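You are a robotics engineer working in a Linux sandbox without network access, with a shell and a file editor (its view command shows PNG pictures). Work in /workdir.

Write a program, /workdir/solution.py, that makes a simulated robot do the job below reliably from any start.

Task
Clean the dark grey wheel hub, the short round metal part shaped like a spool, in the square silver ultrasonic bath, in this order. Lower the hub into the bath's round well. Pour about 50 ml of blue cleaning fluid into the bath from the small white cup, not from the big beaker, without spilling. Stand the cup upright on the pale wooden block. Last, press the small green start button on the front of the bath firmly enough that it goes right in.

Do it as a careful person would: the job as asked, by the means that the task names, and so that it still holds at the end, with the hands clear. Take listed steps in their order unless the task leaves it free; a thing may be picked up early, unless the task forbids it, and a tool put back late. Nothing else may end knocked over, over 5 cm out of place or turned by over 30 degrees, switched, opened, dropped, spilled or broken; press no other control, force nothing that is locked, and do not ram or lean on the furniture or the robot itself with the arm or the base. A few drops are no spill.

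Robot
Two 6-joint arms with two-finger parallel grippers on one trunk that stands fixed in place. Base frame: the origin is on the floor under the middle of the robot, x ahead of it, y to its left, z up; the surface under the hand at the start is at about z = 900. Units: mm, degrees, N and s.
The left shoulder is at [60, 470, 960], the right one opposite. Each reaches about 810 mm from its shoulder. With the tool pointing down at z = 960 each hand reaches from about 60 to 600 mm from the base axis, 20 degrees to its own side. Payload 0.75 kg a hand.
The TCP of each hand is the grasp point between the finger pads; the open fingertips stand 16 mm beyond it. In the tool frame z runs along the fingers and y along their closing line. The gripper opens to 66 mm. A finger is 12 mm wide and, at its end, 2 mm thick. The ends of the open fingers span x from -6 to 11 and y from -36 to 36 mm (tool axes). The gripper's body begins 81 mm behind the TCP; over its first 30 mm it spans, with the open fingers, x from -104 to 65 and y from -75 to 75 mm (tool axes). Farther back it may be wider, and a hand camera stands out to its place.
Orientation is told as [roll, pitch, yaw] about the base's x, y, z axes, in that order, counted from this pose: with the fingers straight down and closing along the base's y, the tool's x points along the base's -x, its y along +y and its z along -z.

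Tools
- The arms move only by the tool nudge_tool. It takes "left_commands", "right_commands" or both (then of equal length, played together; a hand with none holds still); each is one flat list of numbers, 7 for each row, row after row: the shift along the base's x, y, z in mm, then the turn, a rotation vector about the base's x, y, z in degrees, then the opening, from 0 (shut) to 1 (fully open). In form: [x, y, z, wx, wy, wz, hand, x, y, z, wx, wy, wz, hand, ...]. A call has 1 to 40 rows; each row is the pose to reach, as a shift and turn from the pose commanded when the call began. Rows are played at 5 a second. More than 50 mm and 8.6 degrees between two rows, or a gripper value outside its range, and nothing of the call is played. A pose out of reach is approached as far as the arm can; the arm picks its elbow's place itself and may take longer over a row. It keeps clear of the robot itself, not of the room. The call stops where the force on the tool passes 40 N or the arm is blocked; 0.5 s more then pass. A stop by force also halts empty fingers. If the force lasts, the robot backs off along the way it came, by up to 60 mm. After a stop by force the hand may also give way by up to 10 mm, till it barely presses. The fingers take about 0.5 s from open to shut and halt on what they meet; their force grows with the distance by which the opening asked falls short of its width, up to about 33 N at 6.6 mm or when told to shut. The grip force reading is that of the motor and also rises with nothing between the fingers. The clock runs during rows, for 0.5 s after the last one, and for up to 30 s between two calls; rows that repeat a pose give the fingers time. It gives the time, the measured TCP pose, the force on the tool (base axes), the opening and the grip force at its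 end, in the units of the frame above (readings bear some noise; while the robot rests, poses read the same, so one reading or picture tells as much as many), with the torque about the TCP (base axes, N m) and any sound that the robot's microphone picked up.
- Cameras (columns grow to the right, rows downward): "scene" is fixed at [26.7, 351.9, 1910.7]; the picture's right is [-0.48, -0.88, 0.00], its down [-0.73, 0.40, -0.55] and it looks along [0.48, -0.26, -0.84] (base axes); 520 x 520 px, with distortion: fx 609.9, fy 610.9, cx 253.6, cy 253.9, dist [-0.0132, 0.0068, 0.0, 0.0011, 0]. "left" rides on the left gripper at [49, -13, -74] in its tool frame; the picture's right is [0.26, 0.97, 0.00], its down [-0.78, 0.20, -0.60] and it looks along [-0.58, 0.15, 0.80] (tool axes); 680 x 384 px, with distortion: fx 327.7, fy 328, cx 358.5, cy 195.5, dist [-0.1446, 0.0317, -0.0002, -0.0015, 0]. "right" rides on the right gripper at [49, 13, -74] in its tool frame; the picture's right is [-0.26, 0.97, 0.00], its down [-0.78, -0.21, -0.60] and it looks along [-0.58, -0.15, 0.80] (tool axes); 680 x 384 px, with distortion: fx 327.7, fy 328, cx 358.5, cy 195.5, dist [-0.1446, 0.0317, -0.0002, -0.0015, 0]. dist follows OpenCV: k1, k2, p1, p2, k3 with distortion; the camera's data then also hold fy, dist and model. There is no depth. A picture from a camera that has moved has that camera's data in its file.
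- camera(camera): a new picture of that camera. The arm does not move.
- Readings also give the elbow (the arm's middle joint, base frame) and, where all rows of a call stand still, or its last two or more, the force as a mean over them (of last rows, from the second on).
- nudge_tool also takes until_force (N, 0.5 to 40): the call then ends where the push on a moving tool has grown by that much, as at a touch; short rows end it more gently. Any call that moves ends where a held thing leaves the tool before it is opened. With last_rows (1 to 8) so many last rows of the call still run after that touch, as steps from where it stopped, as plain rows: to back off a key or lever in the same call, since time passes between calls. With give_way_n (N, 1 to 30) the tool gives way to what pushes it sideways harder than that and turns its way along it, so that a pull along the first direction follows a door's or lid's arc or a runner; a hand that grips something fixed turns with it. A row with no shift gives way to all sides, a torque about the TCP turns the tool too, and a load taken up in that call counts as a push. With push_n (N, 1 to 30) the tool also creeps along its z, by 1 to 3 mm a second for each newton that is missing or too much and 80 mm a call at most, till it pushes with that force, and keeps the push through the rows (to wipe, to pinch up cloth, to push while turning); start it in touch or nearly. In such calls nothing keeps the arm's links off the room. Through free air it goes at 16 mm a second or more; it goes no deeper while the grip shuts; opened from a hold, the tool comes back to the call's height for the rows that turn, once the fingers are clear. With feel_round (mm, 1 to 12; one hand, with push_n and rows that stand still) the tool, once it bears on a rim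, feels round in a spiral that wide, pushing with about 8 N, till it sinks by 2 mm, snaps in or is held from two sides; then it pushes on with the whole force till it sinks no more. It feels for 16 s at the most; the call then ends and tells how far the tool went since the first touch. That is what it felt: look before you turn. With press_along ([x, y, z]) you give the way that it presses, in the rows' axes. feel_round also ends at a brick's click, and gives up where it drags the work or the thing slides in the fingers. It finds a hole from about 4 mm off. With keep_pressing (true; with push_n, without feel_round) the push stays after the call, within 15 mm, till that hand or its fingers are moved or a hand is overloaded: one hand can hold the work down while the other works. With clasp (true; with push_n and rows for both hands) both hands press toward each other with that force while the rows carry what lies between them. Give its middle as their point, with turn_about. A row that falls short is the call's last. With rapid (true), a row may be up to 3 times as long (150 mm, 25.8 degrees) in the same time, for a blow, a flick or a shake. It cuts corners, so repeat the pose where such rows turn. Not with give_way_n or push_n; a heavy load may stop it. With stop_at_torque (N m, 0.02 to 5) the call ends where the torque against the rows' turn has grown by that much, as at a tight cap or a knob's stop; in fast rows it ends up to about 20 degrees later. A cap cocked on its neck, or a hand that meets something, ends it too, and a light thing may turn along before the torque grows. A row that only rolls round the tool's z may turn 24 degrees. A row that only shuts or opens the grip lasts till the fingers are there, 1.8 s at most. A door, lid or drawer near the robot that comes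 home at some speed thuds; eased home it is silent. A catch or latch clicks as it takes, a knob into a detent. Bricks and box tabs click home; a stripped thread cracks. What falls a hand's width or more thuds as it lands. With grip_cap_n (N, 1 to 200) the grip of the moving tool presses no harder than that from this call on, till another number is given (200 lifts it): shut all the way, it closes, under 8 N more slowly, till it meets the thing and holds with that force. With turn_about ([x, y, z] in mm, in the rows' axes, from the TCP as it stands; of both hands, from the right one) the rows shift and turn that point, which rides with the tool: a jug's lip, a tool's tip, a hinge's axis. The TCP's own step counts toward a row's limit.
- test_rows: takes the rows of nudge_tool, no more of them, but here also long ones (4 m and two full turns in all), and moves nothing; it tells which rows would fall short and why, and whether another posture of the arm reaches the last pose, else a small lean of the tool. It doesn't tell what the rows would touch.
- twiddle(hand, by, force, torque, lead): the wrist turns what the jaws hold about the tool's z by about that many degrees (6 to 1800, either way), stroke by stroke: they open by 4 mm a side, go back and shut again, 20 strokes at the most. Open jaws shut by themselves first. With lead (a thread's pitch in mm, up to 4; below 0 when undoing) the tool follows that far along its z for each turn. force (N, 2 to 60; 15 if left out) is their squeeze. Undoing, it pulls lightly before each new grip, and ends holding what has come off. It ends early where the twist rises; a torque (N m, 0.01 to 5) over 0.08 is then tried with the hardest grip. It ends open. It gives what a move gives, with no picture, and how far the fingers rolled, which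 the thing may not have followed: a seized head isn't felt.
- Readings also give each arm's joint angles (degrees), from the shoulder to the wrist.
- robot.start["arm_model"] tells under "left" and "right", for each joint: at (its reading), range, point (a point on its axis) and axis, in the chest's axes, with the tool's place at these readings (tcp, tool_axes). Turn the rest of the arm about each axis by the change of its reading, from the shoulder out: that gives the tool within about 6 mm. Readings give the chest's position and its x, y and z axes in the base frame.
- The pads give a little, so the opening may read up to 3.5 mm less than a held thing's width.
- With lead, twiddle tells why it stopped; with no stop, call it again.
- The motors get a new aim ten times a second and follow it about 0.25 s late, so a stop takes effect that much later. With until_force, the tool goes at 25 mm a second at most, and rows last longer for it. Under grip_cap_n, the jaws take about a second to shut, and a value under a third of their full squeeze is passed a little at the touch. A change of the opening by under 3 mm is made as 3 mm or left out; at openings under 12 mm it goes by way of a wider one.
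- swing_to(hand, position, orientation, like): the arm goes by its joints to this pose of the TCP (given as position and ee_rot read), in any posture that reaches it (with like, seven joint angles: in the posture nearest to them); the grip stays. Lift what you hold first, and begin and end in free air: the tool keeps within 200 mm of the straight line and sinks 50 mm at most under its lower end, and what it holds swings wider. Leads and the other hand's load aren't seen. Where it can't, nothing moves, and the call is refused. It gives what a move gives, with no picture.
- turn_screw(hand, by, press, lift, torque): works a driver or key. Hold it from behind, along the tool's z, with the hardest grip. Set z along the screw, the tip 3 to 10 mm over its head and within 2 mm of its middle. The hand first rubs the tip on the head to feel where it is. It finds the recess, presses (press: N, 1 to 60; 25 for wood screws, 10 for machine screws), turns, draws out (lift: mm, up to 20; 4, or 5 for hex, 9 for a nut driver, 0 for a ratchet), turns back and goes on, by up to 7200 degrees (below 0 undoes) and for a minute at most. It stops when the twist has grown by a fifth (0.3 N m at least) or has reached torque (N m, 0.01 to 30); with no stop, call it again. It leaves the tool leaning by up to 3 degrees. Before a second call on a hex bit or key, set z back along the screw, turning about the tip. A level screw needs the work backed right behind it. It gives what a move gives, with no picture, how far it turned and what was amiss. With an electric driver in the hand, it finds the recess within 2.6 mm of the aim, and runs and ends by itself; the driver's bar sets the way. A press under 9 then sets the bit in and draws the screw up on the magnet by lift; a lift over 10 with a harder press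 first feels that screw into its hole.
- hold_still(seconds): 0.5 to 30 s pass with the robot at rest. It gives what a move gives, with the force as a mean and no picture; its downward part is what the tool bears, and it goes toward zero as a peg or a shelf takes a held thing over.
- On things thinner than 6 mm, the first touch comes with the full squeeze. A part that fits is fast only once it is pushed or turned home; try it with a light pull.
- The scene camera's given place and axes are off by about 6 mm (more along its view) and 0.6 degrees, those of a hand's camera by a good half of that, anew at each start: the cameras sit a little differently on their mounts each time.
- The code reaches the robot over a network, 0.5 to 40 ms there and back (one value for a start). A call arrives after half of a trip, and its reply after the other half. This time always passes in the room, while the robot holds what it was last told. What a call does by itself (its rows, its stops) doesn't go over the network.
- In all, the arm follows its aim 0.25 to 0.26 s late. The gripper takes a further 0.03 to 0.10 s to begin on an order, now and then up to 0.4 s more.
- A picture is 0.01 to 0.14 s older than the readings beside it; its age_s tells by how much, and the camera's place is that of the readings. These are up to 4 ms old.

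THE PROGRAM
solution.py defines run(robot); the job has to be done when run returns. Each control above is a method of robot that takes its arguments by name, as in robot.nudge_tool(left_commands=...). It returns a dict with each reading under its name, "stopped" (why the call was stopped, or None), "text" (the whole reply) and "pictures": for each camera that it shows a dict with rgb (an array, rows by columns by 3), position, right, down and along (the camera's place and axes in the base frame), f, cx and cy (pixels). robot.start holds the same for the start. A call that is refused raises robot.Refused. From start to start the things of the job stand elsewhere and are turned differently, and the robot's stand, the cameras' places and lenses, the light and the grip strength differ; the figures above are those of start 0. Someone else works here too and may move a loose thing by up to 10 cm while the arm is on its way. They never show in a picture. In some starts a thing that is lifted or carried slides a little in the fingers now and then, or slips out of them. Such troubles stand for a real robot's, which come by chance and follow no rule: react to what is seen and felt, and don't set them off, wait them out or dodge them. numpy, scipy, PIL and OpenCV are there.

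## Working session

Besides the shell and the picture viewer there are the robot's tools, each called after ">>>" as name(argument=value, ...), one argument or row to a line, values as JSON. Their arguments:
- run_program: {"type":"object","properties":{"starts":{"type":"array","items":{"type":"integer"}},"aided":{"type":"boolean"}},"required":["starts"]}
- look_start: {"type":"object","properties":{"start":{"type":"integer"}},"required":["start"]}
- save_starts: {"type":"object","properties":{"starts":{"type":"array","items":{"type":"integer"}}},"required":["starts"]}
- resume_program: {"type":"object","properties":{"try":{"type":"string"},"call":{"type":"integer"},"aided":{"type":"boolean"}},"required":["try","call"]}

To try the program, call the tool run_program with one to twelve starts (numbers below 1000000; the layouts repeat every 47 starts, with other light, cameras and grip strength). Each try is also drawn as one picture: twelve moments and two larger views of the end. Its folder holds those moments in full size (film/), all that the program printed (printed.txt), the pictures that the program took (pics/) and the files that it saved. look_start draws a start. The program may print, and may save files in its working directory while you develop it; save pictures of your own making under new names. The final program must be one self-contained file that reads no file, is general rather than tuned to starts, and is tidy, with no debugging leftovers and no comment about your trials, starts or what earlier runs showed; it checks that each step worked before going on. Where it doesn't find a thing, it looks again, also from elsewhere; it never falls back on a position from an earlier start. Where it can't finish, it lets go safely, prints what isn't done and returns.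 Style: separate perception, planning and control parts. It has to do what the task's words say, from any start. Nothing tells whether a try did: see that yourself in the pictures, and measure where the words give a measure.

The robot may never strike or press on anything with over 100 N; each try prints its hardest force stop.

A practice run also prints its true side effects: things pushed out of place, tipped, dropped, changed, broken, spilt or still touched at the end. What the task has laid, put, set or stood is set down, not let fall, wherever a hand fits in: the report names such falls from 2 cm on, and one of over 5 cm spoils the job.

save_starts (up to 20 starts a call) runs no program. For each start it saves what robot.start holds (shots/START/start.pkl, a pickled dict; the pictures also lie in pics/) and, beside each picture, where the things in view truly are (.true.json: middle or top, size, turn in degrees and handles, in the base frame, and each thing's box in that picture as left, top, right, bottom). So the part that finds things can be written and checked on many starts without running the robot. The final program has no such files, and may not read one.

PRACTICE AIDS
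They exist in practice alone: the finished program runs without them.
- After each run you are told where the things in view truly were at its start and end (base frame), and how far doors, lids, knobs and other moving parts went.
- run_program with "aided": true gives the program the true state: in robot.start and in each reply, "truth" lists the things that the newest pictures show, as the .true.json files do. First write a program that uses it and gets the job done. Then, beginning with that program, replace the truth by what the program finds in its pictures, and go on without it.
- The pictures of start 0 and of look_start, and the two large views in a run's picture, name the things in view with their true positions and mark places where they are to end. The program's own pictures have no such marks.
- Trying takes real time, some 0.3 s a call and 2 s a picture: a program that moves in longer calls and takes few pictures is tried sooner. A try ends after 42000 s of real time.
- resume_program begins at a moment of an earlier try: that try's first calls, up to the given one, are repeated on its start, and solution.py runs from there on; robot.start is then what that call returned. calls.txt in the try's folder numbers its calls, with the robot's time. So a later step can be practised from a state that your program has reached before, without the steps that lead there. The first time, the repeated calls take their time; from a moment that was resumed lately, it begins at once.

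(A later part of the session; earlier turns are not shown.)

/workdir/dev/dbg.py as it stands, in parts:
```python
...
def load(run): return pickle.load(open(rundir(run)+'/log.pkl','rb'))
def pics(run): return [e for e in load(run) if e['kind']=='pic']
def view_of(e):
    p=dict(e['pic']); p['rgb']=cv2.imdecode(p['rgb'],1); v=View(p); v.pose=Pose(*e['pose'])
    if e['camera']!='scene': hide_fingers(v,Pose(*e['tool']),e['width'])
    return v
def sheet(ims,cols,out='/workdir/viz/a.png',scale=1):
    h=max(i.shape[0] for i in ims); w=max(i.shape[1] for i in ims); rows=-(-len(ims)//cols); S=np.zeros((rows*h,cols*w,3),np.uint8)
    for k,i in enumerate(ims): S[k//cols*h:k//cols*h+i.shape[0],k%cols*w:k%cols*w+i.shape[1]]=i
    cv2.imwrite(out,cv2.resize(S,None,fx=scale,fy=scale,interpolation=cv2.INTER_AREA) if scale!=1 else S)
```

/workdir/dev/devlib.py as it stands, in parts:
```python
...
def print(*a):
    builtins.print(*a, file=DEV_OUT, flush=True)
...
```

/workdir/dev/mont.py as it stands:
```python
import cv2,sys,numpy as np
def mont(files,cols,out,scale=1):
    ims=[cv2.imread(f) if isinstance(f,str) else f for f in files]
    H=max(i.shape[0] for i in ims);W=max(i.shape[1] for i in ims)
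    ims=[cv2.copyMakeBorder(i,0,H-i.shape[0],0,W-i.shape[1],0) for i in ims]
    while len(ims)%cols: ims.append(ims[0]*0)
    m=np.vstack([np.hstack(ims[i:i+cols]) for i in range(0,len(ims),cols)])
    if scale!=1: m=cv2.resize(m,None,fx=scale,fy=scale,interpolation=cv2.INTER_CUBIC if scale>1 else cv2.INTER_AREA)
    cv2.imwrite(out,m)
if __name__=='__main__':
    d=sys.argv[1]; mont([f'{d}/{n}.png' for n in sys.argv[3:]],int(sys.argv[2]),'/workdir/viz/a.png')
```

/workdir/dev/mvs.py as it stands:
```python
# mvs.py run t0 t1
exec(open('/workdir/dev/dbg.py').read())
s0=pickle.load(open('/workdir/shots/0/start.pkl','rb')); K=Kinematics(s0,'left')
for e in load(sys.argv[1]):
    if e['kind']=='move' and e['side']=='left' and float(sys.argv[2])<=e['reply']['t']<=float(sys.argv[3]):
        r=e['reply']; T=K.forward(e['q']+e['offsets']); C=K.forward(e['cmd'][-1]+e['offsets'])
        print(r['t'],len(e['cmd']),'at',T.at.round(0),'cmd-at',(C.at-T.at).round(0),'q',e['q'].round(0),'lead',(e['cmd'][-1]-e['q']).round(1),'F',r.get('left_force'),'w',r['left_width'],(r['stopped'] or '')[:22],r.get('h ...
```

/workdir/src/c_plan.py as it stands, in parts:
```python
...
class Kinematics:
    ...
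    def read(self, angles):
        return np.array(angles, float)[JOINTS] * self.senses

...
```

```bash
cd /workdir && sed -n 120,160p src/b_percep.py; sed -n 220,427p src/b_percep.py
```

```text
    return np.where((share > 1e-6) & (share < 1), radius, np.inf)


def hub_outline(eye):
    flange, under = ring(HUB_RADIUS, 42.0, EITHER, 48), ring(HUB_RADIUS, 38.0, EITHER)
    foot = ring(HUB_RADIUS, 4.0, EITHER)
    shoulder, seat = ring(22.0, HUB_SHOULDER_Z, EITHER, 24), ring(BEARING_RADIUS, HUB_SHOULDER_Z, EITHER, 20)
    outline = np.vstack([
        flange, under[facing(under, eye)], foot, shoulder[facing(shoulder, eye)], seat[facing(seat, eye)],
        cone_sides(WAIST_RADIUS, 6.0, WAIST_RADIUS, 36.0, eye, EITHER, 5),
        ring(BEARING_RADIUS, HUB_TOP_Z, EITHER, 20), ring(13.3, HUB_TOP_Z, DARK, 24),
        ring(9.2, HUB_TOP_Z, BRIGHT, 14), ring(6.5, HUB_TOP_Z, DARK, 16)])
    for radius, z in ((WAIST_RADIUS, 14), (WAIST_RADIUS, 26), (HUB_RADIUS, 38), (HUB_RADIUS, 42), (22.0, HUB_SHOULDER_Z),
                      (BEARING_RADIUS, 50), (BEARING_RADIUS, HUB_TOP_Z)):
        outline = outline[passes_at(outline, eye, z) > radius - 0.3]
    return outline


ON_ITS_SIDE = Pose(np.array([-WAIST_Z, 0.0, HUB_RADIUS]), about_y(90))
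HUB_PROFILE = np.array([(0, 34), (4, 34), (4.1, 21), (37.9, 21), (38, 34), (42, 34), (42.1, 22), (45, 22), (45.1, 16), (55, 16)])


def placed(pose, outline):
    return np.c_[pose.place(outline[:, :3]), outline[:, 3:6] @ pose.axes.T, outline[:, 6]]


def lying_hub_outline(eye):
    """The hub lies with its waist over the origin and its bearing toward x."""
    eye = ON_ITS_SIDE.local(eye)
    outline = np.vstack([ring(HUB_RADIUS, z, EITHER, 40) for z in (0.0, 4.0, 38.0, 42.0)]
                        + [ring(BEARING_RADIUS, z, EITHER, 30) for z in (HUB_SHOULDER_Z, HUB_TOP_Z)]
                        + [cone_sides(WAIST_RADIUS, 4.0, WAIST_RADIUS, 33.0, eye, EITHER, 9),
                           cone_sides(BEARING_RADIUS, HUB_SHOULDER_Z, BEARING_RADIUS, HUB_TOP_Z, eye, EITHER, 4)])
    sight = outline[:, None, :3] + np.arange(1.0, 80.0, 2.0)[:, None] * unit(eye - outline[:, None, :3])
    hidden = np.linalg.norm(sight[..., :2], axis=2) < np.interp(sight[..., 2], *HUB_PROFILE.T, 0, 0) - 0.3
    return placed(ON_ITS_SIDE, outline[~hidden.any(1)])


def vessel_outline(eye, foot_radius, rim_radius, height):
    taper = (rim_radius - foot_radius) / height
    rim, foot = ring(rim_radius, height, BRIGHT, 72), ring(foot_radius, 0.0, EITHER)
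    return np.vstack(edges)


def colours_at(view, pose, points):
    pixels = view.project(pose.place(points))
    return view.sample(pixels[view.shows(pixels)])


def any_looks(view, pose):
    return 1.0


def front_first(view, pose):
    """The bath's square top fits four ways round; its front is the side toward the robot."""
    return float(-52 < bearing_of(pose.axes[:, 0]) < 36)


def bare_metal(view, pose):
    """How much of the hub's top is not green, as painted machines are."""
    red, green, blue = colours_at(view, pose, ring(27.0, 43.0, EITHER)[:, :3]).T
    return float(np.mean(green < 1.15 * np.maximum(red, blue) + 4)) if len(red) else 0.0


def wood_colour(view, pose):
    """How much of the block's top is pale yellow."""
    shares = np.linspace(-0.85, 0.85, 7)
    points = [(x * BLOCK_HALF[0], y * BLOCK_HALF[1], BLOCK_HEIGHT) for x in shares for y in shares]
    red, green, blue = colours_at(view, pose, points).T
    return float(np.mean((blue < 0.85 * red) & (green > 0.66 * red) & (red > 110))) if len(red) else 0.0


def white_rim(radius, height):
    def share(view, pose):
        colours = colours_at(view, pose, ring(radius - 1.5, height - 0.5, BRIGHT)[:, :3])
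        least = 35 if length(view.pose.at - pose.at) < HAND_SHADE else 80
        white = (colours.min(1) > 0.7 * colours.max(1)) & (colours.max(1) > least)
        return float(white.mean()) if len(white) else 0.0
    return share


@dataclass(frozen=True)
class Shape:
    name: str
    outline: object
    height: float
    radius: float  # of a circle within its foot
    grain: float  # step of the search for it
    likeness: object = any_looks  # from 0 to 1, by what the outline does not tell
    yaws: tuple = (0.0,)
    alike: tuple = (0.0,)  # turns after which it looks much the same

    @property
    def pivot(self):
        return UP * self.height


HUB = Shape("hub", hub_outline, HUB_TOP_Z, HUB_RADIUS, 3.0, bare_metal)
LYING_HUB = Shape("lying hub", lying_hub_outline, 2 * HUB_RADIUS, WAIST_RADIUS, 4.0, any_looks, tuple(range(0, 360, 12)), (0, 180))
CUP = Shape("cup", cup_outline, CUP_HEIGHT, CUP_FOOT_RADIUS, 5.0, white_rim(CUP_RIM_RADIUS, CUP_HEIGHT))
BEAKER = Shape("beaker", beaker_outline, BEAKER_HEIGHT, BEAKER_FOOT_RADIUS, 7.0, white_rim(BEAKER_RIM_RADIUS, BEAKER_HEIGHT))
BLOCK = Shape("block", block_outline, BLOCK_HEIGHT, BLOCK_HALF[1], 9.0, wood_colour, tuple(range(0, 180, 10)))
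BATH = Shape("bath", bath_outline, BATH_HEIGHT, BATH_HALF, 9.0, front_first, tuple(range(-48, 31, 6)))


# ----------------------------------------------------------------------------
# Perception: finding and fitting
# ----------------------------------------------------------------------------

@dataclass(frozen=True)
class Sighting:
    pose: Pose
    support: float = 0.0  # share of the outline in view that has an edge under it
    in_view: float = 0.0  # share of the outline that the picture can show
    doubt: np.ndarray = None  # how far the pose may be off in each of its six freedoms

    @property
    def evidence(self):
        return self.support * math.sqrt(self.in_view)


def trace(view, pose, outline):
    """The outline's pixels and its inward normals there."""
    pixels = view.project(pose.place(outline[:, :3]))
    along = unit(view.project(pose.place(outline[:, :3] + 0.1 * outline[:, 3:6])) - pixels)
    return pixels, np.c_[along[:, 1], -along[:, 0]]


def nearest_edges(view, pixels, normals, mixes, reach):
    """Along each normal, the offset in pixels and the strength of the likeliest edge."""
    steps = np.arange(-math.ceil(reach) - 1, math.ceil(reach) + 1.1, 0.5)
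    places = pixels[:, None] + steps[None, :, None] * normals[:, None]
    colours = view.sample(places)
    tones = (colours * MIXES[mixes][:, None]).sum(2) / (colours.mean((1, 2))[:, None] + NOISE_FLOOR)
    slopes = (tones[:, 4:] - tones[:, :-4]) / 2
    slopes[mixes == EITHER] = np.abs(slopes[mixes == EITHER])
    steps = steps[2:-2]
    peaks = np.zeros_like(slopes, bool)
    peaks[:, 1:-1] = (slopes[:, 1:-1] >= slopes[:, :-2]) & (slopes[:, 1:-1] > slopes[:, 2:])
    peaks &= view.shows(places[:, 2:-2])
    merit = np.sqrt(np.maximum(slopes, 0)) * peaks * np.exp(-(steps / reach) ** 2)
    best, rows = np.clip(merit.argmax(1), 1, len(steps) - 2), np.arange(len(pixels))
    before, at, after = (slopes[rows, best + k] for k in (-1, 0, 1))
    fraction = np.clip(0.5 * (after - before) / np.maximum(2 * at - before - after, 1e-6), -0.5, 0.5)
    return steps[best] + 0.5 * fraction, np.where(merit.max(1) > 0, at, 0.0)


def fit(view, outline_of, pivot, guess, spread, reach):
    """Moves a pose till its outline lies on the picture's edges.

    spread is how far the guess may be off in each of its six freedoms (mm and
    degrees), reach how far from the outline edges are looked for at first (pixels).
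    """
    six, spread = np.zeros(6), np.array(spread, float)
    for span in [max(reach * 0.7 ** k, 2.0) for k in range(8)]:
        pose = guess.nudged(six, pivot)
        outline = outline_of(pose.local(view.pose.at))
        pixels, normals = trace(view, pose, outline)
        shown = view.shows(pixels)
        if shown.sum() < 12:
            return Sighting(pose, doubt=spread)
        outline, pixels, normals = outline[shown], pixels[shown], normals[shown]
        offsets, strengths = nearest_edges(view, pixels, normals, outline[:, 6].astype(int), span)
        slopes = np.stack([((view.project(guess.nudged(six + 0.05 * step, pivot).place(outline[:, :3])) - pixels)
                            * normals).sum(1) / 0.05 for step in np.eye(6)], 1)
        trust, change = np.clip(strengths / FAINT_EDGE - 0.5, 0, 1.5), np.zeros(6)
        for width in (span, span / 2, span / 3, span / 3):
            weights = 0.3 * trust / (1 + ((offsets - slopes @ change) / width) ** 2) ** 2
            covariance = np.linalg.inv((slopes.T * weights) @ slopes + np.diag(spread ** -2))
            change = covariance @ ((slopes.T * weights) @ offsets - six * spread ** -2)
        six += change
    tolerance = np.clip(0.35 * view.scale(pose.place(pivot)), 1.0, 1.6)
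    hits = (np.abs(offsets - slopes @ change) < tolerance) * np.clip(strengths / FAINT_EDGE - 0.5, 0, 1)
    return Sighting(guess.nudged(six, pivot), float(hits.mean()), float(shown.mean()), np.sqrt(np.diag(covariance)))


def edge_scores(view, shape, pose, places, blur):
    """How well a thing's outline, turned as in this pose, follows the picture's edges at each of these places."""
    outline, scores = shape.outline(pose.local(view.pose.at))[::2], 0.0
    normals = trace(view, pose, outline)[1] @ [1, -1j]
    rows, columns = view.index(view.project(places[..., None, :] + outline[:, :3] @ pose.axes.T))
    for mix in np.unique(outline[:, 6]).astype(int):
        chosen = outline[:, 6] == mix
        agreement = view.edge_directions(mix, blur)[rows[..., chosen], columns[..., chosen]] * normals[chosen]
        scores = scores + (agreement ** 2 if mix == EITHER else agreement).real.sum(-1) / len(outline)
    return scores


def candidates(view, shape, low, high, heights, yaws, things):
    """The upright poses in a rectangle, clear of the other known things, whose outlines best follow the picture's edges."""
    blur = max(0.4 * shape.grain * view.scale(np.r_[(low + high) / 2, heights[0] + shape.height]), 0.5)
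    tile = int(100 / shape.grain)
    xs, ys = (np.arange(a, b + 1, shape.grain) for a, b in zip(low, high))
    scores = np.zeros((len(heights), len(yaws), len(xs), len(ys)), np.float32)
    for h, w, i, j in np.ndindex(len(heights), len(yaws), -(-len(xs) // tile), -(-len(ys) // tile)):
        part = (slice(i * tile, (i + 1) * tile), slice(j * tile, (j + 1) * tile))
        grid = np.stack(np.meshgrid(xs[part[0]], ys[part[1]], [heights[h]], indexing="ij"), -1)[:, :, 0]
        scores[h, w, part[0], part[1]] = edge_scores(view, shape, standing(*grid.mean((0, 1)), yaws[w]), grid, blur)
    for other, pose in things.items():
        if other is not shape and abs(pose.at[2] - heights[0]) < 25:
            scores[:, :, np.hypot(xs[:, None] - pose.at[0], ys - pose.at[1]) < 0.8 * (shape.radius + other.radius)] = -1
    poses = []
    for _ in range(6):
        h, w, i, j = np.unravel_index(scores.argmax(), scores.shape)
        poses.append(standing(xs[i], ys[j], heights[h], yaws[w]))
        scores[:, :, max(i - 2, 0):i + 3, max(j - 2, 0):j + 3] = -1
    return poses


SCENE_SPREAD = (50, 50, 1.5, 0.3, 0.3, 20)
HAND_SPREAD = (50, 50, 12, 3, 3, 20)
HELD_SPREAD = (4, 4, 4, 5, 5, 0.1)
SEEN, WELL_SEEN, SURELY_SEEN = 0.5, 0.7, 0.8  # bounds for a sighting's support


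def refine(view, shape, guess, spread, reach):
    sighting = fit(view, shape.outline, shape.pivot, guess, spread, reach)
    return replace(sighting, support=sighting.support * min(1.0, shape.likeness(view, sighting.pose) / 0.8))


def search(view, shape, things, low, high, heights, spread, yaws=None):
    """The best sighting of a thing that stands in a rectangle at one of these heights."""
    guesses = candidates(view, shape, np.array(low, float), np.array(high, float), heights, yaws or shape.yaws, things)
    guesses = [guess @ standing(0, 0, 0, yaw) for guess in guesses for yaw in shape.alike]
    return best_seen([refine(view, shape, guess, spread, 1.5 + 1.2 * shape.grain * view.scale(guess.place(shape.pivot)))
                      for guess in guesses])


def best_seen(sightings):
    return max(sightings, key=lambda sighting: sighting.evidence)


def locate(view, shape, things, believed, around, spread, yaws=None):
    """A sighting of a standing thing where it is believed to be or, failing that, within some mm of there."""
    reach = 2 + 6 * view.scale(believed.place(shape.pivot))
    sighting = refine(view, shape, believed, spread, reach)
    if sighting.support > SURELY_SEEN and sighting.pose.lean < 3.0:
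        return sighting
    heights = believed.at[2] + (np.array([0.0, -1.5, 1.5]) * spread[2] if spread[2] > 5 else np.zeros(1))
    low, high = believed.at[:2] - around, believed.at[:2] + around
    sighting = best_seen([sighting, search(view, shape, things, low, high, heights, spread, yaws)])
    for _ in range(2):
        if 0.6 * SEEN < sighting.support < 0.9:
            guess = sighting.pose.upright(shape.pivot)
            sighting = best_seen([sighting] + [refine(view, shape, guess.shifted(shape.grain * shift), spread, reach)
                                               for shift in np.vstack([np.eye(3), -np.eye(3)])])
    return sighting
```

```bash
cd /workdir && cat dev/dbg.py; ls runs/041_start1006; grep -n -i "setback\|waist\|DROP\|fallen\|stopped" runs/041_start1006/out.txt | head -40; echo; grep -n -i "setback\|waist\|DROP\|fallen\|stopped" runs/041_start1003/out.txt | head -40
```

```text
import sys,json,pickle,time,glob
sys.path.insert(0,'/workdir/dev')
from mont import mont
exec(''.join(open(f).read() for f in sorted(glob.glob('/workdir/src/*.py'))))
np.set_printoptions(linewidth=200,suppress=True)
N={'lying hub':'wheel hub with a proud bearing','hub':'wheel hub with a proud bearing','cup':'degreaser cup','beaker':'beaker of cleaning fluid','block':'pine offcut','bath':'ultrasonic bath'}
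SH={s.name:s for s in (HUB,LYING_HUB,CUP,BEAKER,BLOCK,BATH)}
def draw(v,outline_of,pose,size=380,crop=True,gamma=1,im=None):
    o=outline_of(pose.local(v.pose.at)); px,n=trace(v,pose,o); off,st=nearest_edges(v,px,n,o[:,6].astype(int),2); ok=(abs(off)<1)&(st>FAINT_EDGE); sh=v.shows(px)
    if im is None: im=(255*(v.rgb[...,::-1]/255)**gamma).astype('uint8')
    if crop and sh.any():
        c=(px[sh].max(0)+px[sh].min(0))/2; h=(px[sh].max(0)-px[sh].min(0)).max()*.65; s=size/2/h; M=np.array([[s,0,size/2-s*c[0]],[0,s,size/2-s*c[1]]])
        im=cv2.warpAffine(im,M,(size,size),flags=cv2.INTER_CUBIC); px=px@M[:,:2].T+M[:,2]
    im=im.copy()
    for p,k,s in zip(px,ok,sh): cv2.circle(im,(int(p[0]*16),int(p[1]*16)),20,(255,128,0) if not s else (0,255,0) if k else (0,0,255),-1,cv2.LINE_AA,4)
    return im
def layout(i):
    s0=pickle.load(open(f'/workdir/shots/{i}/start.pkl','rb'))
    T={t['name']:t for c in('scene','left') for t in json.load(open(f'/workdir/shots/{i}/pics/000_{c}.true.json'))['things']}
    return s0,{sh:standing(*T[N[sh.name]]['centre'][:2],900,T[N[sh.name]]['yaw']+(90 if sh is BATH else 0)) for sh in (HUB,CUP,BEAKER,BLOCK,BATH)}
def rundir(run): return run if '/' in str(run) else sorted(glob.glob('/workdir/runs/%03d_start%s'%(int(str(run).split('.')[0]),str(run).split('.')[1] if '.' in str(run) else '*')))[0]
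def load(run): return pickle.load(open(rundir(run)+'/log.pkl','rb'))
def pics(run): return [e for e in load(run) if e['kind']=='pic']
def view_of(e):
    p=dict(e['pic']); p['rgb']=cv2.imdecode(p['rgb'],1); v=View(p); v.pose=Pose(*e['pose'])
    if e['camera']!='scene': hide_fingers(v,Pose(*e['tool']),e['width'])
    return v
def sheet(ims,cols,out='/workdir/viz/a.png',scale=1):
    h=max(i.shape[0] for i in ims); w=max(i.shape[1] for i in ims); rows=-(-len(ims)//cols); S=np.zeros((rows*h,cols*w,3),np.uint8)
    for k,i in enumerate(ims): S[k//cols*h:k//cols*h+i.shape[0],k%cols*w:k%cols*w+i.shape[1]]=i
    cv2.imwrite(out,cv2.resize(S,None,fx=scale,fy=scale,interpolation=cv2.INTER_AREA) if scale!=1 else S)
calls.txt
film
film.png
log.pkl
out.txt
pics
printed.txt
solution.py
41:DROP lean 87.13866260253819 900.0372168734599
42:Setback: forced drop
43:SETBACK 60.4 forced drop
54:Setback: the hub is nowhere to be seen
55:SETBACK 102.1 the hub is nowhere to be seen
56:  fallen [(array([285., 250.]), 0.36), (array([305., 205.]), 0.36), (array([410., 250.]), 0.71)]
64:  !! 124.2 {'stopped': 'stopped in row 2 (left hand): the held thing left the tool; the commanded pose is now the measured one'}
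65:Setback: stopped in row 2 (left hand): the held thing left the tool; the commanded pose is now the measured one
66:SETBACK 124.9 stopped in row 2 (left hand): the held thing left the tool; the commanded pose is now the measured one
77:Setback: the hub is nowhere to be seen
78:SETBACK 169.8 the hub is nowhere to be seen
79:  fallen [(array([285., 250.]), 0.34), (array([305., 205.]), 0.35), (array([400., 235.]), 0.78)]
91:  waist 54.0
93:Setback: the fingers have missed the lying hub
94:SETBACK 204.7 the fingers have missed the lying hub
105:Setback: the hub is nowhere to be seen
106:SETBACK 247.8 the hub is nowhere to be seen
107:  fallen [(array([285., 250.]), 0.39), (array([305., 205.]), 0.4), (array([400., 275.]), 0.63)]
108:Setback: there is no way to find the hub
109:SETBACK 247.8 there is no way to find the hub
122:Setback: the hub is nowhere to be seen
123:SETBACK 297.2 the hub is nowhere to be seen
124:  fallen [(array([285., 250.]), 0.33), (array([305., 205.]), 0.44), (array([405., 275.]), 0.63)]
125:Setback: there is no way to find the hub
126:SETBACK 297.2 there is no way to find the hub

40:  !! 56.0 {'stopped': 'stopped in row 1 (left hand): the force on the tool passed its limit at 40 N (the readings are from after the stop); the commanded pose is now the measured one'}
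41:Setback: stopped in row 1 (left hand): the force on the tool passed its limit at 40 N (the readings are from after the stop); the commanded pose is now the measured one
42:SETBACK 57.3 stopped in row 1 (left hand): the force on the tool passed its limit at 40 N (the readings are from after the stop); the commanded pose is now the measured one
74:DROP lean 87.18625513934349 902.5359438400621
75:Setback: forced drop
76:SETBACK 110.5 forced drop
87:Setback: the hub is nowhere to be seen
88:SETBACK 149.5 the hub is nowhere to be seen
89:  fallen [(array([275., 535.]), 0.47), (array([330., 310.]), 0.56), (array([400., 615.]), 0.39), (array([ 510., -330.]), 0.42)]
90:Setback: there is no way to find the hub
91:SETBACK 149.5 there is no way to find the hub
102:Setback: the hub is nowhere to be seen
103:SETBACK 188.6 the hub is nowhere to be seen
104:  fallen [(array([275., 535.]), 0.47), (array([330., 310.]), 0.54), (array([400., 615.]), 0.43)]
105:Setback: there is no way to find the hub
106:SETBACK 188.6 there is no way to find the hub
117:Setback: the hub is nowhere to be seen
118:SETBACK 227.4 the hub is nowhere to be seen
119:  fallen [(array([280., 540.]), 0.46), (array([330., 310.]), 0.5), (array([405., 615.]), 0.44)]
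120:Setback: there is no way to find the hub
121:SETBACK 227.4 there is no way to find the hub
```

```bash
cd /workdir && sed -n 1,44p runs/041_start1003/out.txt | cut -c1-220; python3 dev/mvs.py 41.1003 45 60 | cut -c1-220; echo; sed -n 56,66p runs/041_start1006/out.txt | cut -c1-220; sed -n 79,94p runs/041_start1006/out.txt | cut -c1-220
```

```text
 p0 scene bath  at [711.4 300.8 899.5] lean 0.1 sup 0.64 view 1.00 true [705.0, 297.0, 973.0] err [ 6.  4. -0.]
 p0 scene beaker  at [425.3 481.1 899.8] lean 0.1 sup 0.74 view 1.00 true [418.0, 480.0, 965.0] err [ 7.  1. -0.]
 p0 scene cup  at [294.2 194.9 899.9] lean 0.0 sup 0.84 view 1.00 true [283.0, 189.0, 935.0] err [11.  6. -0.]
 p0 scene hub  at [275.3 296.3 899.9] lean 0.0 sup 0.66 view 1.00 true [264.0, 292.0, 922.0] err [11.  4. -0.]
 p0 scene block  at [413.5  38.  899.7] lean 0.1 sup 0.84 view 1.00 true [403.0, 29.0, 917.0] err [11.  9. -0.]
 p1 left bath  at [696.4 252.1 904.4] lean 3.3 sup 0.92 view 0.88 true [705.0, 297.0, 973.0] err [ -9. -45.   4.]
     offsets [-0.  -0.1 -0.1  2.   1.8  1.5] now [688.  273.1 896.9] 0.3 doubt [0.6 0.4 0.6 0.3 0.2 0.3]
 p2 left beaker  at [409.1 460.8 897.7] lean 3.0 sup 0.82 view 1.00 true [418.0, 480.0, 965.0] err [ -9. -19.  -2.]
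     offsets [-0.  -0.1 -0.2  4.   1.1 -0.3] now [416.1 478.3 900.2] 1.1 doubt [ 0.6  0.4  0.7  0.4  0.5 19.7]
 p4 left bath  at [708.8 294.6 906.9] lean 2.1 sup 0.92 view 0.84 true [705.0, 297.0, 973.0] err [ 4. -2.  7.]
     offsets [-0.  -0.1 -0.1  3.8  2.6 -1. ] now [698.2 298.3 899.5] 0.5 doubt [0.3 0.4 0.3 0.2 0.1 0.2]
 p5 right bath note at [701.4 311.5 936. ] lean 2.2 sup 0.74 view 0.64 true [705.0, 297.0, 973.0] err [-4. 15. 36.]
 p6 left hub  at [250.4 298.3 901. ] lean 1.6 sup 0.88 view 1.00 true [264.0, 292.0, 922.0] err [-14.   6.   1.]
     offsets [-0.  -0.1  0.1  4.9  2.  -1.7] now [256.9 301.4 900.9] 0.6 doubt [ 0.4  0.2  0.7  0.5  0.5 19.9]
 p7 left cup  at [276.  189.9 894.9] lean 0.5 sup 0.89 view 0.46 true [283.0, 189.0, 935.0] err [-7.  1. -5.]
 p8 left cup  at [275.5 199.3 902.5] lean 2.0 sup 0.79 view 1.00 true [283.0, 189.0, 935.0] err [-8. 10.  3.]
  fluid 93.65217895373485
     offsets [-0.  -0.1  0.2  5.2  0.8 -1.7] now [281.7 195.3 902.9] 1.0 doubt [ 0.5  0.5  0.8  0.6  0.6 19.9]
 p9 left hub  at [262.1 296.4 900.7] lean 1.0 sup 0.87 view 1.00 true [264.0, 292.0, 922.0] err [-2.  4.  1.]
     offsets [-0.  -0.1  0.2  5.5  1.3 -1.9] now [261.2 299.8 899.9] 0.4 doubt [ 0.5  0.3  0.8  0.5  0.6 20. ]
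 p10 left hub  at [265.4 306.9 900.3] lean 2.0 sup 0.86 view 0.78 true [264.0, 292.0, 922.0] err [ 1. 15.  0.]
     offsets [-0.  -0.1  0.2  5.2  1.3 -4.2] now [263.1 305.1 900. ] 0.4 doubt [ 0.4  0.2  0.4  0.6  0.6 19.9]
 p11 left hub  at [262.8 305.5 899.9] lean 0.8 sup 0.80 view 0.87 true [264.0, 292.0, 922.0] err [-1. 13. -0.]
     offsets [-0.  -0.1  0.3  5.1  1.1 -4.7] now [263.  304.4 900.2] 0.3 doubt [ 0.2  0.2  0.2  0.3  0.5 20. ]
 p12 left hub  at [263.6 304.1 899.9] lean 0.5 sup 0.83 view 0.85 true [264.0, 292.0, 922.0] err [-0. 12. -0.]
     offsets [-0.  -0.1  0.3  5.1  0.9 -5. ] now [263.6 303.6 900. ] 0.3 doubt [ 0.2  0.2  0.2  0.3  0.4 20. ]
  off [ 0.6 -0.8  0.6] pinch 8.78048780487805
  closed on 30.4
 p13 left hub  at [264.7 304.1 900.4] lean 0.3 sup 0.82 view 0.87 true [265.0, 292.0, 922.0] err [-0. 12.  0.]
     offsets [-0.  -0.1  0.3  4.9  1.  -5.1] now [264.2 303.9 900.1] 0.2 doubt [ 0.2  0.1  0.2  0.4  0.5 20. ]
 p14 left hub  at [264.1 303.7 899.8] lean 0.4 sup 0.86 view 0.86 true [265.0, 292.0, 922.0] err [-1. 12. -0.]
     offsets [-0.  -0.1  0.4  5.   0.8 -5.1] now [264.4 303.2 900.1] 0.2 doubt [ 0.2  0.1  0.2  0.3  0.4 20. ]
  off [0.5 0.3 0.5] pinch 8.78048780487805
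  closed on 31.2
 p15 left hub  at [266.2 303.7 900.4] lean 0.6 sup 0.86 view 0.87 true [266.0, 292.0, 922.0] err [ 0. 12.  0.]
     offsets [-0.  -0.1  0.3  5.2  1.2 -5.4] now [264.9 304.6 899.7] 0.2 doubt [ 0.2  0.2  0.2  0.4  0.4 20. ]
 p16 left hub  at [265.  304.9 899.6] lean 0.4 sup 0.83 view 0.85 true [266.0, 292.0, 922.0] err [-1. 13. -0.]
     offsets [-0.  -0.1  0.3  5.   1.2 -5.5] now [264.8 304.4 899.9] 0.2 doubt [ 0.2  0.2  0.2  0.3  0.4 20. ]
  off [0.8 0.5 0.2] pinch 9.26829268292683
  !! 56.0 {'stopped': 'stopped in row 1 (left hand): the force on the tool passed its limit at 40 N (the readings are from after the stop); the commanded pose is now the measured one'}
Setback: stopped in row 1 (left hand): the force on the tool passed its limit at 40 N (the readings are from after the stop); the commanded pose is now the measured one
SETBACK 57.3 stopped in row 1 (left hand): the force on the tool passed its limit at 40 N (the readings are from after the stop); the commanded pose is now the measured one
 p17 left bath  at [706.2 313.3 901.6] lean 1.5 sup 0.93 view 0.85 true [705.0, 297.0, 973.0] err [ 1. 16.  2.]
     offsets [-0.  -0.3  0.4  4.9  2.4 -5.2] now [697.5 314.6 898. ] 0.3 doubt [0.3 0.4 0.3 0.3 0.1 0.2]
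45.1 2 at [261. 305. 971.] cmd-at [ 1.  0. -1.] q [-47. -37. 147.  12.  37. -22.] lead [-0.   0.3  0.1  0.4 -0.2 -0.3] F [-2.7, -1.3, 7.2] w 40.7  
46.0 2 at [261. 306. 969.] cmd-at [ 0. -1. -1.] q [-47. -37. 147.  11.  37. -22.] lead [ 0.   0.3 -0.1  0.  -0.1  0.2] F [0.7, 0.0, 5.3] w 40.7  
46.9 2 at [262. 305. 963.] cmd-at [ 0.  0. -3.] q [-46. -37. 148.  11.  34. -22.] lead [-0.4  0.6  0.2  1.1 -0.2 -1.3] F [-4.8, 0.9, 12.7] w 40.7  
48.5 4 at [263. 305. 964.] cmd-at [-1.  0. -4.] q [-46. -37. 148.  12.  34. -22.] lead [-0.5  0.6  0.2  1.  -0.1 -1.6] F [-6.2, 1.8, 10.3] w 31.2  
51.5 12 at [263. 306. 977.] cmd-at [-1. -0.  5.] q [-30. -37. 145. -23.  40.  37.] lead [-0.1 -1.  -0.1  0.   0.3 -0.5] F [7.6, -7.6, 1.8] w 40.3  
52.4 2 at [262. 307. 968.] cmd-at [1. 1. 1.] q [-30. -37. 147. -25.  37.  38.] lead [ 0.2 -0.2 -0.2  0.1  0.2 -0.2] F [-1.7, 0.3, 7.1] w 40.3  
53.4 2 at [263. 308. 971.] cmd-at [ 3. -1. 10.] q [-30. -37. 147. -24.  37.  38.] lead [ 0.4 -0.9 -0.9 -0.3  0.3  0.3] F [4.3, -2.6, -7.2] w 40.3  
54.3 2 at [263. 307. 969.] cmd-at [0. 1. 2.] q [-30. -37. 147. -25.  37.  38.] lead [ 0.5 -0.2 -0.1 -0.6  0.3  0.8] F [-1.3, 4.3, 5.3] w 40.3  
55.2 2 at [263. 307. 963.] cmd-at [-0.  1. -1.] q [-29. -36. 148. -26.  36.  41.] lead [ 0.1 -0.2  0.4  0.1 -0.3  0.1] F [-1.8, 0.4, 10.3] w 40.3  
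56.0 4 at [264. 306. 964.] cmd-at [-1.  2. -2.] q [-29. -36. 148. -27.  35.  42.] lead [-0.1 -0.2  0.4  1.  -0.1 -1.2] F [0.5, -3.0, 1.4] w 29.3 stopped in row 1 (left 
57.3 1 at [264. 307. 963.] cmd-at [ 2. -1.  6.] q [-29. -36. 148. -27.  35.  41.] lead [ 0.5 -0.6 -0.5 -1.2  0.3  1.3] F [1.0, 1.0, -5.4] w 30.8  

  fallen [(array([285., 250.]), 0.36), (array([305., 205.]), 0.36), (array([410., 250.]), 0.71)]
 p25 left lying hub  at [403.4 201.4 895.7] lean 3.7 sup 0.72 view 1.00 true [404.0, 222.0, 933.0] err [ -1. -21.   7.]
     offsets [ 0.  -0.4 -0.2 -7.1  0.8 -3.1] now [392.6 199.5 896.5] 2.5 doubt [0.9 1.8 1.1 2.9 1.  0.5]
 p26 left lying hub  at [390.1 203.8 901.3] lean 0.1 sup 0.71 view 1.00 true [404.0, 222.0, 933.0] err [-14. -18.  12.]
     offsets [ 0.  -0.3 -0.2 -7.1  0.7 -3.1] now [390.2 203.6 900.5] 0.0 doubt [0.6 1.7 0.4 2.9 0.8 0.2]
  off [ 0.2  0.5 -1.3]
 p27 left lying hub  at [390.8 203.2 900.3] lean 0.1 sup 0.71 view 0.95 true [404.0, 222.0, 933.0] err [-13. -19.  11.]
     offsets [ 0.  -0.3 -0.2 -7.1  0.8 -3.1] now [390.7 203.2 900.2] 0.0 doubt [0.6 1.7 0.3 2.9 0.8 0.2]
  !! 124.2 {'stopped': 'stopped in row 2 (left hand): the held thing left the tool; the commanded pose is now the measured one'}
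Setback: stopped in row 2 (left hand): the held thing left the tool; the commanded pose is now the measured one
SETBACK 124.9 stopped in row 2 (left hand): the held thing left the tool; the commanded pose is now the measured one
  fallen [(array([285., 250.]), 0.34), (array([305., 205.]), 0.35), (array([400., 235.]), 0.78)]
 p37 left lying hub  at [387.2 177.4 899.8] lean 2.4 sup 0.81 view 1.00 true [402.0, 202.0, 933.0] err [-15. -25.  11.]
     offsets [ 0.  -0.3 -0.3 -6.1  0.6 -3.1] now [388.6 184.2 899.1] 1.5 doubt [1.8 0.6 0.9 1.  2.9 0.4]
 p38 left lying hub  at [390.2 185.1 900.9] lean 1.4 sup 0.73 view 1.00 true [402.0, 202.0, 933.0] err [-12. -17.  12.]
     offsets [ 0.  -0.2 -0.3 -5.6  1.  -3.5] now [390.2 188.8 900.2] 0.7 doubt [1.7 0.5 0.4 0.9 2.9 0.2]
  off [ 0.3 -0.5  0.1]
 p39 left lying hub  at [390.8 187.8 901.1] lean 0.7 sup 0.82 view 0.93 true [402.0, 202.0, 933.0] err [-11. -14.  12.]
     offsets [ 0.  -0.2 -0.2 -5.3  1.2 -3.5] now [390.5 189.8 900.2] 0.3 doubt [1.7 0.5 0.3 0.8 2.9 0.2]
  off [-0.3  0.1 -0.2]
 p40 left lying hub  at [389.  190.5 899.9] lean 1.7 sup 0.71 view 0.86 true [402.0, 202.0, 933.0] err [-13. -12.  11.]
     offsets [ 0.  -0.2 -0.2 -4.5  0.2 -3.7] now [395.1 189.9 900.2] 0.6 doubt [0.3 1.8 0.2 2.9 0.6 0.2]
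  off [ -5.    3.2 -14.8]
  waist 54.0
width 54.0 29.3
Setback: the fingers have missed the lying hub
SETBACK 204.7 the fingers have missed the lying hub
```

```bash
cd /workdir && sed -n '/^def plan_waist_grip/,/^def plan_well/p' src/c_plan.py | head -70; grep -n "WAIST" src/*.py | head -20; cat dev/hubtrack.py
```

```text
def plan_waist_grip(kinematics, things):
    """The tool in the lying hub's frame: the fingers between its flanges, their tips a little past its axis."""
    hub, options = things[LYING_HUB].upright(), []
    for rolled, lean in itertools.product((False, True), (0, -15, 15, -30, 30)):
        axes = turn([lean, 0, 0]) @ aim(0.0, 0.0, rolled)
        grip = Pose(HUB_RADIUS * UP - axes @ [2.0, 0, FINGER_TIP_Z - 7], axes)
        value = merit(kinematics, [backed(hub @ grip, back) for back in (0, 70)], FULL_OPENING, things, [LYING_HUB])
        options.append((value - 0.1 * abs(lean) - rolled if value and value > 8 else None, grip))
    return best_of(options)


def plan_righting(kinematics, things, grip, spot):
    """Tool poses that set the hub, held by its waist, on its foot's edge near a spot, and draw back as it rocks upright."""
    hub, options = grip.inverse() @ ON_ITS_SIDE, []
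    for x, y, swing in lattice((0, 40), (-40, 0, 40), range(-45, 46, 15)):
        place = spot + [x, y, 0]
        heading = kinematics.heading(place) + swing
        ahead = about_z(heading)[:, 0]
        down = Pose(place + 25 * ahead, aim(heading, RIGHTING_TILT, rolled=hub.axes[0, 2] > 0))
        down = down.shifted((BENCH_Z - (down @ hub).place(HUB_BODY)[:, 2].min()) * UP)
        poses = [down, down.shifted(-50 * ahead)]
        value = merit(kinematics, poses, FULL_OPENING, things)
        room = clearance(np.vstack([place + HUB_BODY, (down @ hub).place(HUB_BODY)]), things)
        options.append((value and value + min(room, 20) - 0.1 * math.hypot(x, y) - 0.05 * abs(swing), poses))
    return best_of(options)


def plan_cup_grip(kinematics, things, favoured):
    """The heading of the grip and to which side of the arm's plane it swings."""
    cup, options = things[CUP].upright(), []
    for side in (1, -1):
        for rank, swing in enumerate(ROLLED_SWINGS):
            heading = kinematics.heading(cup.at) + side * swing
            grip = on(cup, cup_grip(heading))
            value = merit(kinematics, [grip, backed(grip, 60), backed(grip, 0, 75)], FULL_OPENING, things, [CUP])
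            options.append((value and value - 0.3 * rank - (side != favoured), (heading, side)))
    return best_of(options)


def turned_to(tool, heading):
    """A tool pose in a round thing's frame, turned about that thing's axis to this heading."""
    return standing(0, 0, 0, heading - bearing_of(tool.axes[:, 2])) @ tool


def way_down(kinematics, bath, down, pivot):
    """Tool poses down into the well: in over its middle, or as much nearer as the cabinets above it demand."""
    outward, way = kinematics.outward(pivot), []
    sideways = np.cross(UP, outward)
    for rise, share, most_back in ((100, 1.0, 90), (84, 1.0, 38), (62, 0.8, 32), (42, 0.4, 22), (20, 0.0, 0)):
        shift, back = rise * UP + share * sideways * (sideways @ (bath.at - pivot)), outward @ (bath.at - pivot)
        while back < most_back and headroom(kinematics.carried(down, pivot, shift).place(HAND_BODY)) < 30:
            shift, back = shift - 4 * outward, back + 4
        way.append(kinematics.carried(down, pivot, shift))
    return way + [down]


def plan_well(kinematics, bath, grip, side):
src/a_head.py:28:WAIST_RADIUS, WAIST_Z = 21.0, 21.0  # of the hub
src/b_percep.py:129:        cone_sides(WAIST_RADIUS, 6.0, WAIST_RADIUS, 36.0, eye, EITHER, 5),
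src/b_percep.py:132:    for radius, z in ((WAIST_RADIUS, 14), (WAIST_RADIUS, 26), (HUB_RADIUS, 38), (HUB_RADIUS, 42), (22.0, HUB_SHOULDER_Z),
src/b_percep.py:138:ON_ITS_SIDE = Pose(np.array([-WAIST_Z, 0.0, HUB_RADIUS]), about_y(90))
src/b_percep.py:151:                        + [cone_sides(WAIST_RADIUS, 4.0, WAIST_RADIUS, 33.0, eye, EITHER, 9),
src/b_percep.py:277:LYING_HUB = Shape("lying hub", lying_hub_outline, 2 * HUB_RADIUS, WAIST_RADIUS, 4.0, any_looks, tuple(range(0, 360, 12)), (0, 180))
src/c_plan.py:254:HUB_OPENING, WAIST_OPENING = 40.0, 54.0
src/e_job.py:330:        arm.opening = WAIST_OPENING
src/e_job.py:337:        self.lift(LYING_HUB, 2 * WAIST_RADIUS)
exec(open('/workdir/dev/dbg.py').read())
for run in sys.argv[1:]:
    t=0; last=None; out=[]
    for e in load(run):
        if e['kind']=='move': t=e['reply']['t']
        if e['kind']=='pic':
            h={x['name']:x for x in e['truth'] or []}.get(N['hub'])
            if h and (last is None or length(np.subtract(h['centre'],last))>2):
                last=h['centre']; out.append('t%.0f %s y%.0f/%s'%(t,np.array(last).astype(int),h['yaw'],h.get('tilt')))
    print(run,' | '.join(out[:28]))
```

```bash
cd /workdir && cat > /tmp/v.py <<'E'
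exec(open('/workdir/dev/dbg.py').read())
P=pics('41.1006')
ims=[view_of(P[k]).rgb[...,::-1].astype('uint8') for k in (25,26,27,38,39,40)]
sheet(ims,2,scale=0.9)
E
python3 /tmp/v.py; python3 dev/mvs.py 41.1006 115 127 | cut -c1-200;  python3 dev/mvs.py 41.1006 190 206 | cut -c1-200
```

```text
120.9 35 at [390. 202. 965.] cmd-at [-1. -1.  1.] q [-39.  14.  90.   7.  75. 162.] lead [-0.1 -0.2  0.1 -0.2 -0.1  0.6] F [2.3, -2.6, 7.8] w 55.1  
121.8 2 at [390. 202. 965.] cmd-at [-1.  3. -1.] q [-39.  14.  90.   7.  75. 162.] lead [ 0.1 -0.1  0.3  0.1  0.3  0.4] F [3.5, -4.9, 7.8] w 55.1  
122.8 2 at [388. 203. 964.] cmd-at [-1.  3. -3.] q [-39.  14.  90.   7.  75. 162.] lead [ 0.   0.1  0.4  0.4  0.3 -0.1] F [5.0, -3.3, 11.1] w 55.1  
124.2 2 at [389. 205. 963.] cmd-at [-0.  3. -2.] q [-39.  14.  90.   8.  75. 162.] lead [ 0.3  0.2  0.2 -0.   0.2  0.1] F [-6.3, 5.7, -1.9] w 54.0 stopped in row 2 (left 
124.9 1 at [389. 205. 962.] cmd-at [0. 1. 5.] q [-39.  14.  90.   8.  75. 162.] lead [ 0.1 -0.7  0.   0.2  0.2  0.2] F [5.5, -5.8, 4.9] w 54.0  
196.8 35 at [392. 187. 966.] cmd-at [-0. -1.  1.] q [-40.  16.  86.   5.  76.  68.] lead [-0.  -0.2  0.2 -0.1 -0.3  0.4] F [-0.5, 0.0, 4.5] w 54.0  
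197.7 2 at [390. 188. 963.] cmd-at [-2. -0.  1.] q [-40.  17.  87.   5.  76.  69.] lead [-0.1 -0.2  0.1 -0.2  0.2  0.3] F [2.5, -1.5, 5.6] w 54.0  
203.4 23 at [402. 195. 958.] cmd-at [ -4.  -5. -14.] q [-39.  16.  88.   4.  74. -46.] lead [-0.5  1.6  0.3 -0.7 -0.4 -0.6] F [-0.8, 5.0, 20.1] w 55.9  
204.7 4 at [402. 194. 958.] cmd-at [ -4.  -4. -15.] q [-39.  16.  88.   4.  74. -46.] lead [-0.5  1.6  0.4 -0.6 -0.4 -0.5] F [-4.1, 7.8, 21.6] w 54.0  
```

View /workdir/viz/a.png

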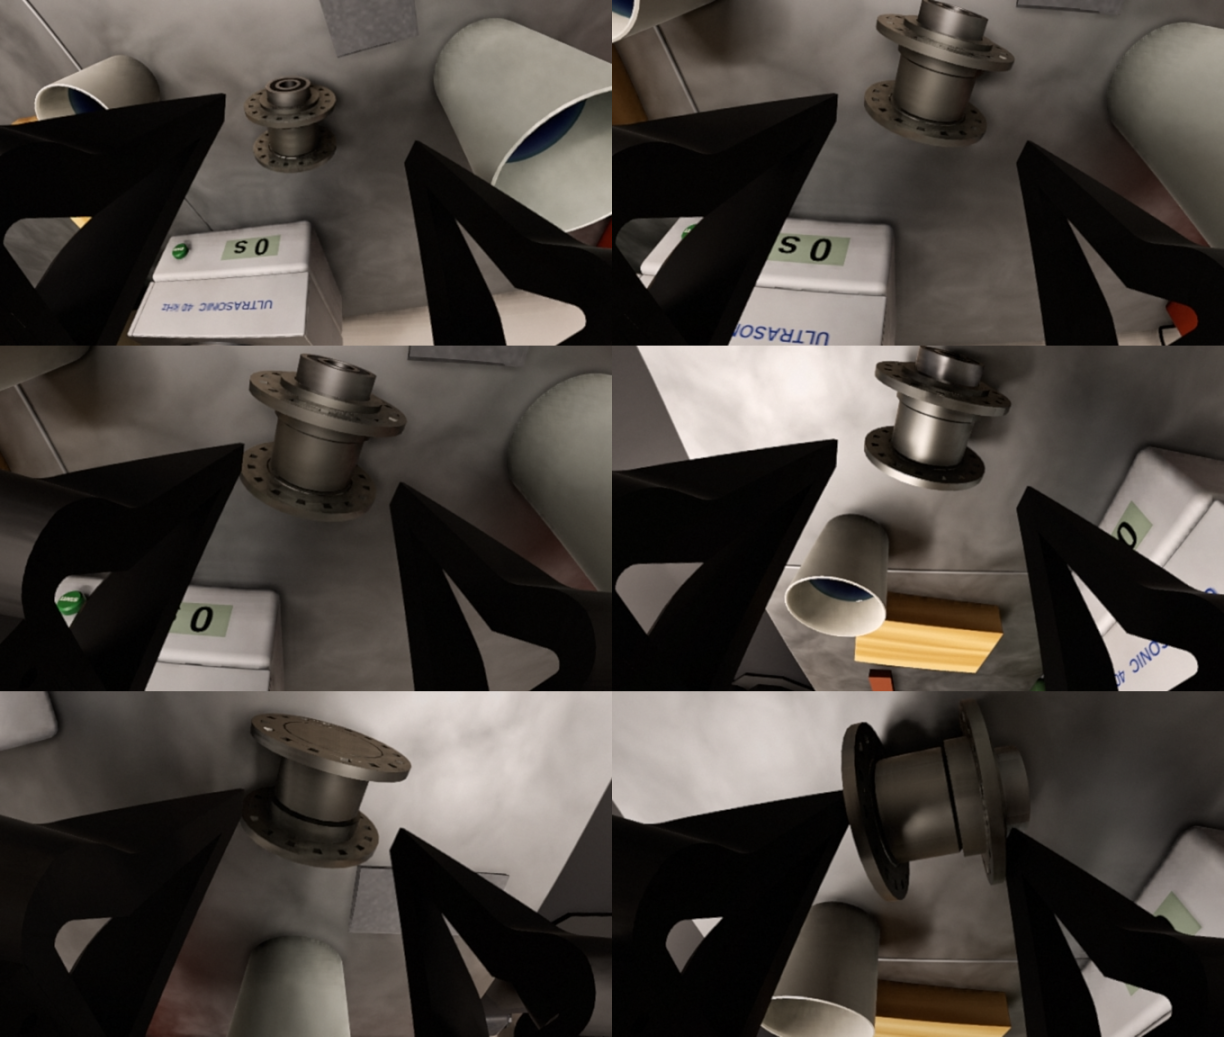

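```bash
cd /workdir && cat dev/devlib.py | head -60; cat > /tmp/l.py <<'E'
exec(open('/workdir/dev/dbg.py').read())
for run in ('39.967','40.1000','40.1003','40.1006','40.1009','41.1000','41.1003','41.1006','41.1009'):
    L=load(run); k=-1
    print(run,[ (e['kind'],list(e.keys())) for e in L if e['kind'] not in('pic','move')][:1])
    break
E
python3 /tmp/l.py
```

```text
import pickle
np.set_printoptions(linewidth=220, suppress=True)
DEVLOG = []
NAMES={'lying hub':'wheel hub with a proud bearing','hub':'wheel hub with a proud bearing','cup':'degreaser cup','beaker':'beaker of cleaning fluid','block':'pine offcut','bath':'ultrasonic bath'}
def dev_move(arm, part):
    r = arm.reply
    DEVLOG.append(dict(kind='move', side=arm.side, cmd=np.array(part), q=arm.q, sag=arm.sag.copy(), friction=arm.friction.copy(), offsets=arm.calibration.offsets.copy(), opening=arm.opening,
                       reply={k: v for k, v in r.items() if k not in ('pictures', 'text', 'truth', 'arm_model')}))
    odd = {k: v for k, v in r.items() if 'reach' in k or 'sound' in k or (k == 'stopped' and v)}
    if odd: print('  !!', r['t'], odd)
def dev_err(arm, goal, n):
    t = arm.tool
    DEVLOG.append(dict(kind='err', n=n, dp=t.at - goal.at, dr=turn_vector(t.axes @ goal.axes.T), at=goal.at))
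    if DEV_VERBOSE: print('   mv%d' % n, goal.at.round(0), 'err', (t.at - goal.at).round(1), turn_vector(t.axes @ goal.axes.T).round(1), 'lead', (arm.command - arm.q).round(1), 'F', arm.reply.get(arm.side + '_mean force'), 'w', arm.width)
def dev_pic(arm, camera, reply, view, tag):
    pic = dict(reply['pictures'][camera]); pic['rgb'] = cv2.imencode('.png', np.asarray(pic['rgb'], np.uint8))[1]
    DEVLOG.append(dict(kind='pic', camera=camera, pic=pic, q=arm.q, offsets=arm.calibration.offsets.copy(), width=arm.width, t=arm.reply['t'], tag=tag,
                       pose=(view.pose.at, view.pose.axes), tool=(arm.tool.at, arm.tool.axes), truth=reply.get('truth'), fits=[]))
def dev_fit(shape, sighting, note=''):
    pics = [e for e in DEVLOG if e['kind'] == 'pic']; e = pics[-1]
    e['fits'].append((shape.name, sighting.pose.at, sighting.pose.axes, sighting.support, sighting.in_view, note))
    T = {t['name']: t for t in e['truth'] or []}; t = T.get(NAMES[shape.name]); err = ''
    if t: err = 'true %s err %s' % (t['centre'], (sighting.pose.at - [*t['centre'][:2], t['foot_top_z'][0]]).round(0))
    print(' p%d %s %s %s at %s lean %.1f sup %.2f view %.2f %s' % (len(pics) - 1, e['camera'], shape.name, note, sighting.pose.at.round(1), sighting.pose.lean, sighting.support, sighting.in_view, err))
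def dev_dump():
    pickle.dump(DEVLOG, open('log.pkl', 'wb'))
DEV_VERBOSE = False
class Counted:
    def __init__(s, robot): s._r = robot; s.calls = 0
    def __getattr__(s, name):
        a = getattr(s._r, name)
        if name in ('start', 'Refused'): return a
        def call(*x, **k):
            s.calls += 1
            return a(*x, **k)
        return call
def dev_plain(v):
    if isinstance(v, Pose): return ('__pose', v.at, v.axes)
    return v
def dev_checkpoint(job, name):
    def arm(a): return dict(vars={k: v for k, v in vars(a).items() if k not in ('robot', 'kinematics', 'calibration', 'reply')}, kin=vars(a.kinematics), cal={k: v for k, v in vars(a.calibration).items() if k != 'kinematics'}, reply={k: v for k, v in a.reply.items() if k not in ('pictures', 'truth')})
    def plain(d): return {k: dev_plain(v) for k, v in d.items() if isinstance(v, (Pose, int, float, bool, str, np.ndarray, np.generic, type(None)))}
    state = dict(arm=arm(job.arm), other=arm(job.other), eyes=plain(vars(job.eyes)), job=plain(vars(job)), things={s.name: dev_plain(p) for s, p in job.things.items()}, calls=job.arm.robot.calls)
    pickle.dump(state, open('ckpt_%s.pkl' % name, 'wb')); print('CHECKPOINT', name, 'call', job.arm.robot.calls, 't', job.arm.reply['t'])
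def dev_restore(robot, blob):
    import base64
    st = pickle.loads(base64.b64decode(blob))
    def un(v): return Pose(v[1], v[2]) if isinstance(v, tuple) and v and v[0] == '__pose' else v
    def make(cls, d):
        o = cls.__new__(cls); vars(o).update({k: un(v) for k, v in d.items()}); return o
    def arm(d):
        k = make(Kinematics, d['kin']); return make(Arm, dict(d['vars'], robot=robot, kinematics=k, calibration=make(Calibration, dict(d['cal'], kinematics=k)), reply=d['reply']))
    a = arm(st['arm']); shapes = {s.name: s for s in (HUB, CUP, BEAKER, BLOCK, BATH)}; things = {shapes[n]: un(p) for n, p in st['things'].items()}
    eyes = make(Eyes, dict(st['eyes'], robot=robot, arm=a, things=things)); robot.calls = st['calls']
    return make(Job, dict(st['job'], arm=a, other=arm(st['other']), kinematics=a.kinematics, eyes=eyes, things=things))
import builtins
DEV_OUT = open('out.txt', 'w')
def say(*a):
    builtins.print(*a); builtins.print(*a, file=DEV_OUT, flush=True)
def print(*a):Traceback (most recent call last):
  File "/tmp/l.py", line 3, in <module>
    L=load(run); k=-1
  File "<string>", line 22, in load
FileNotFoundError: [Errno 2] No such file or directory: '/workdir/runs/039_start967/log.pkl'
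```

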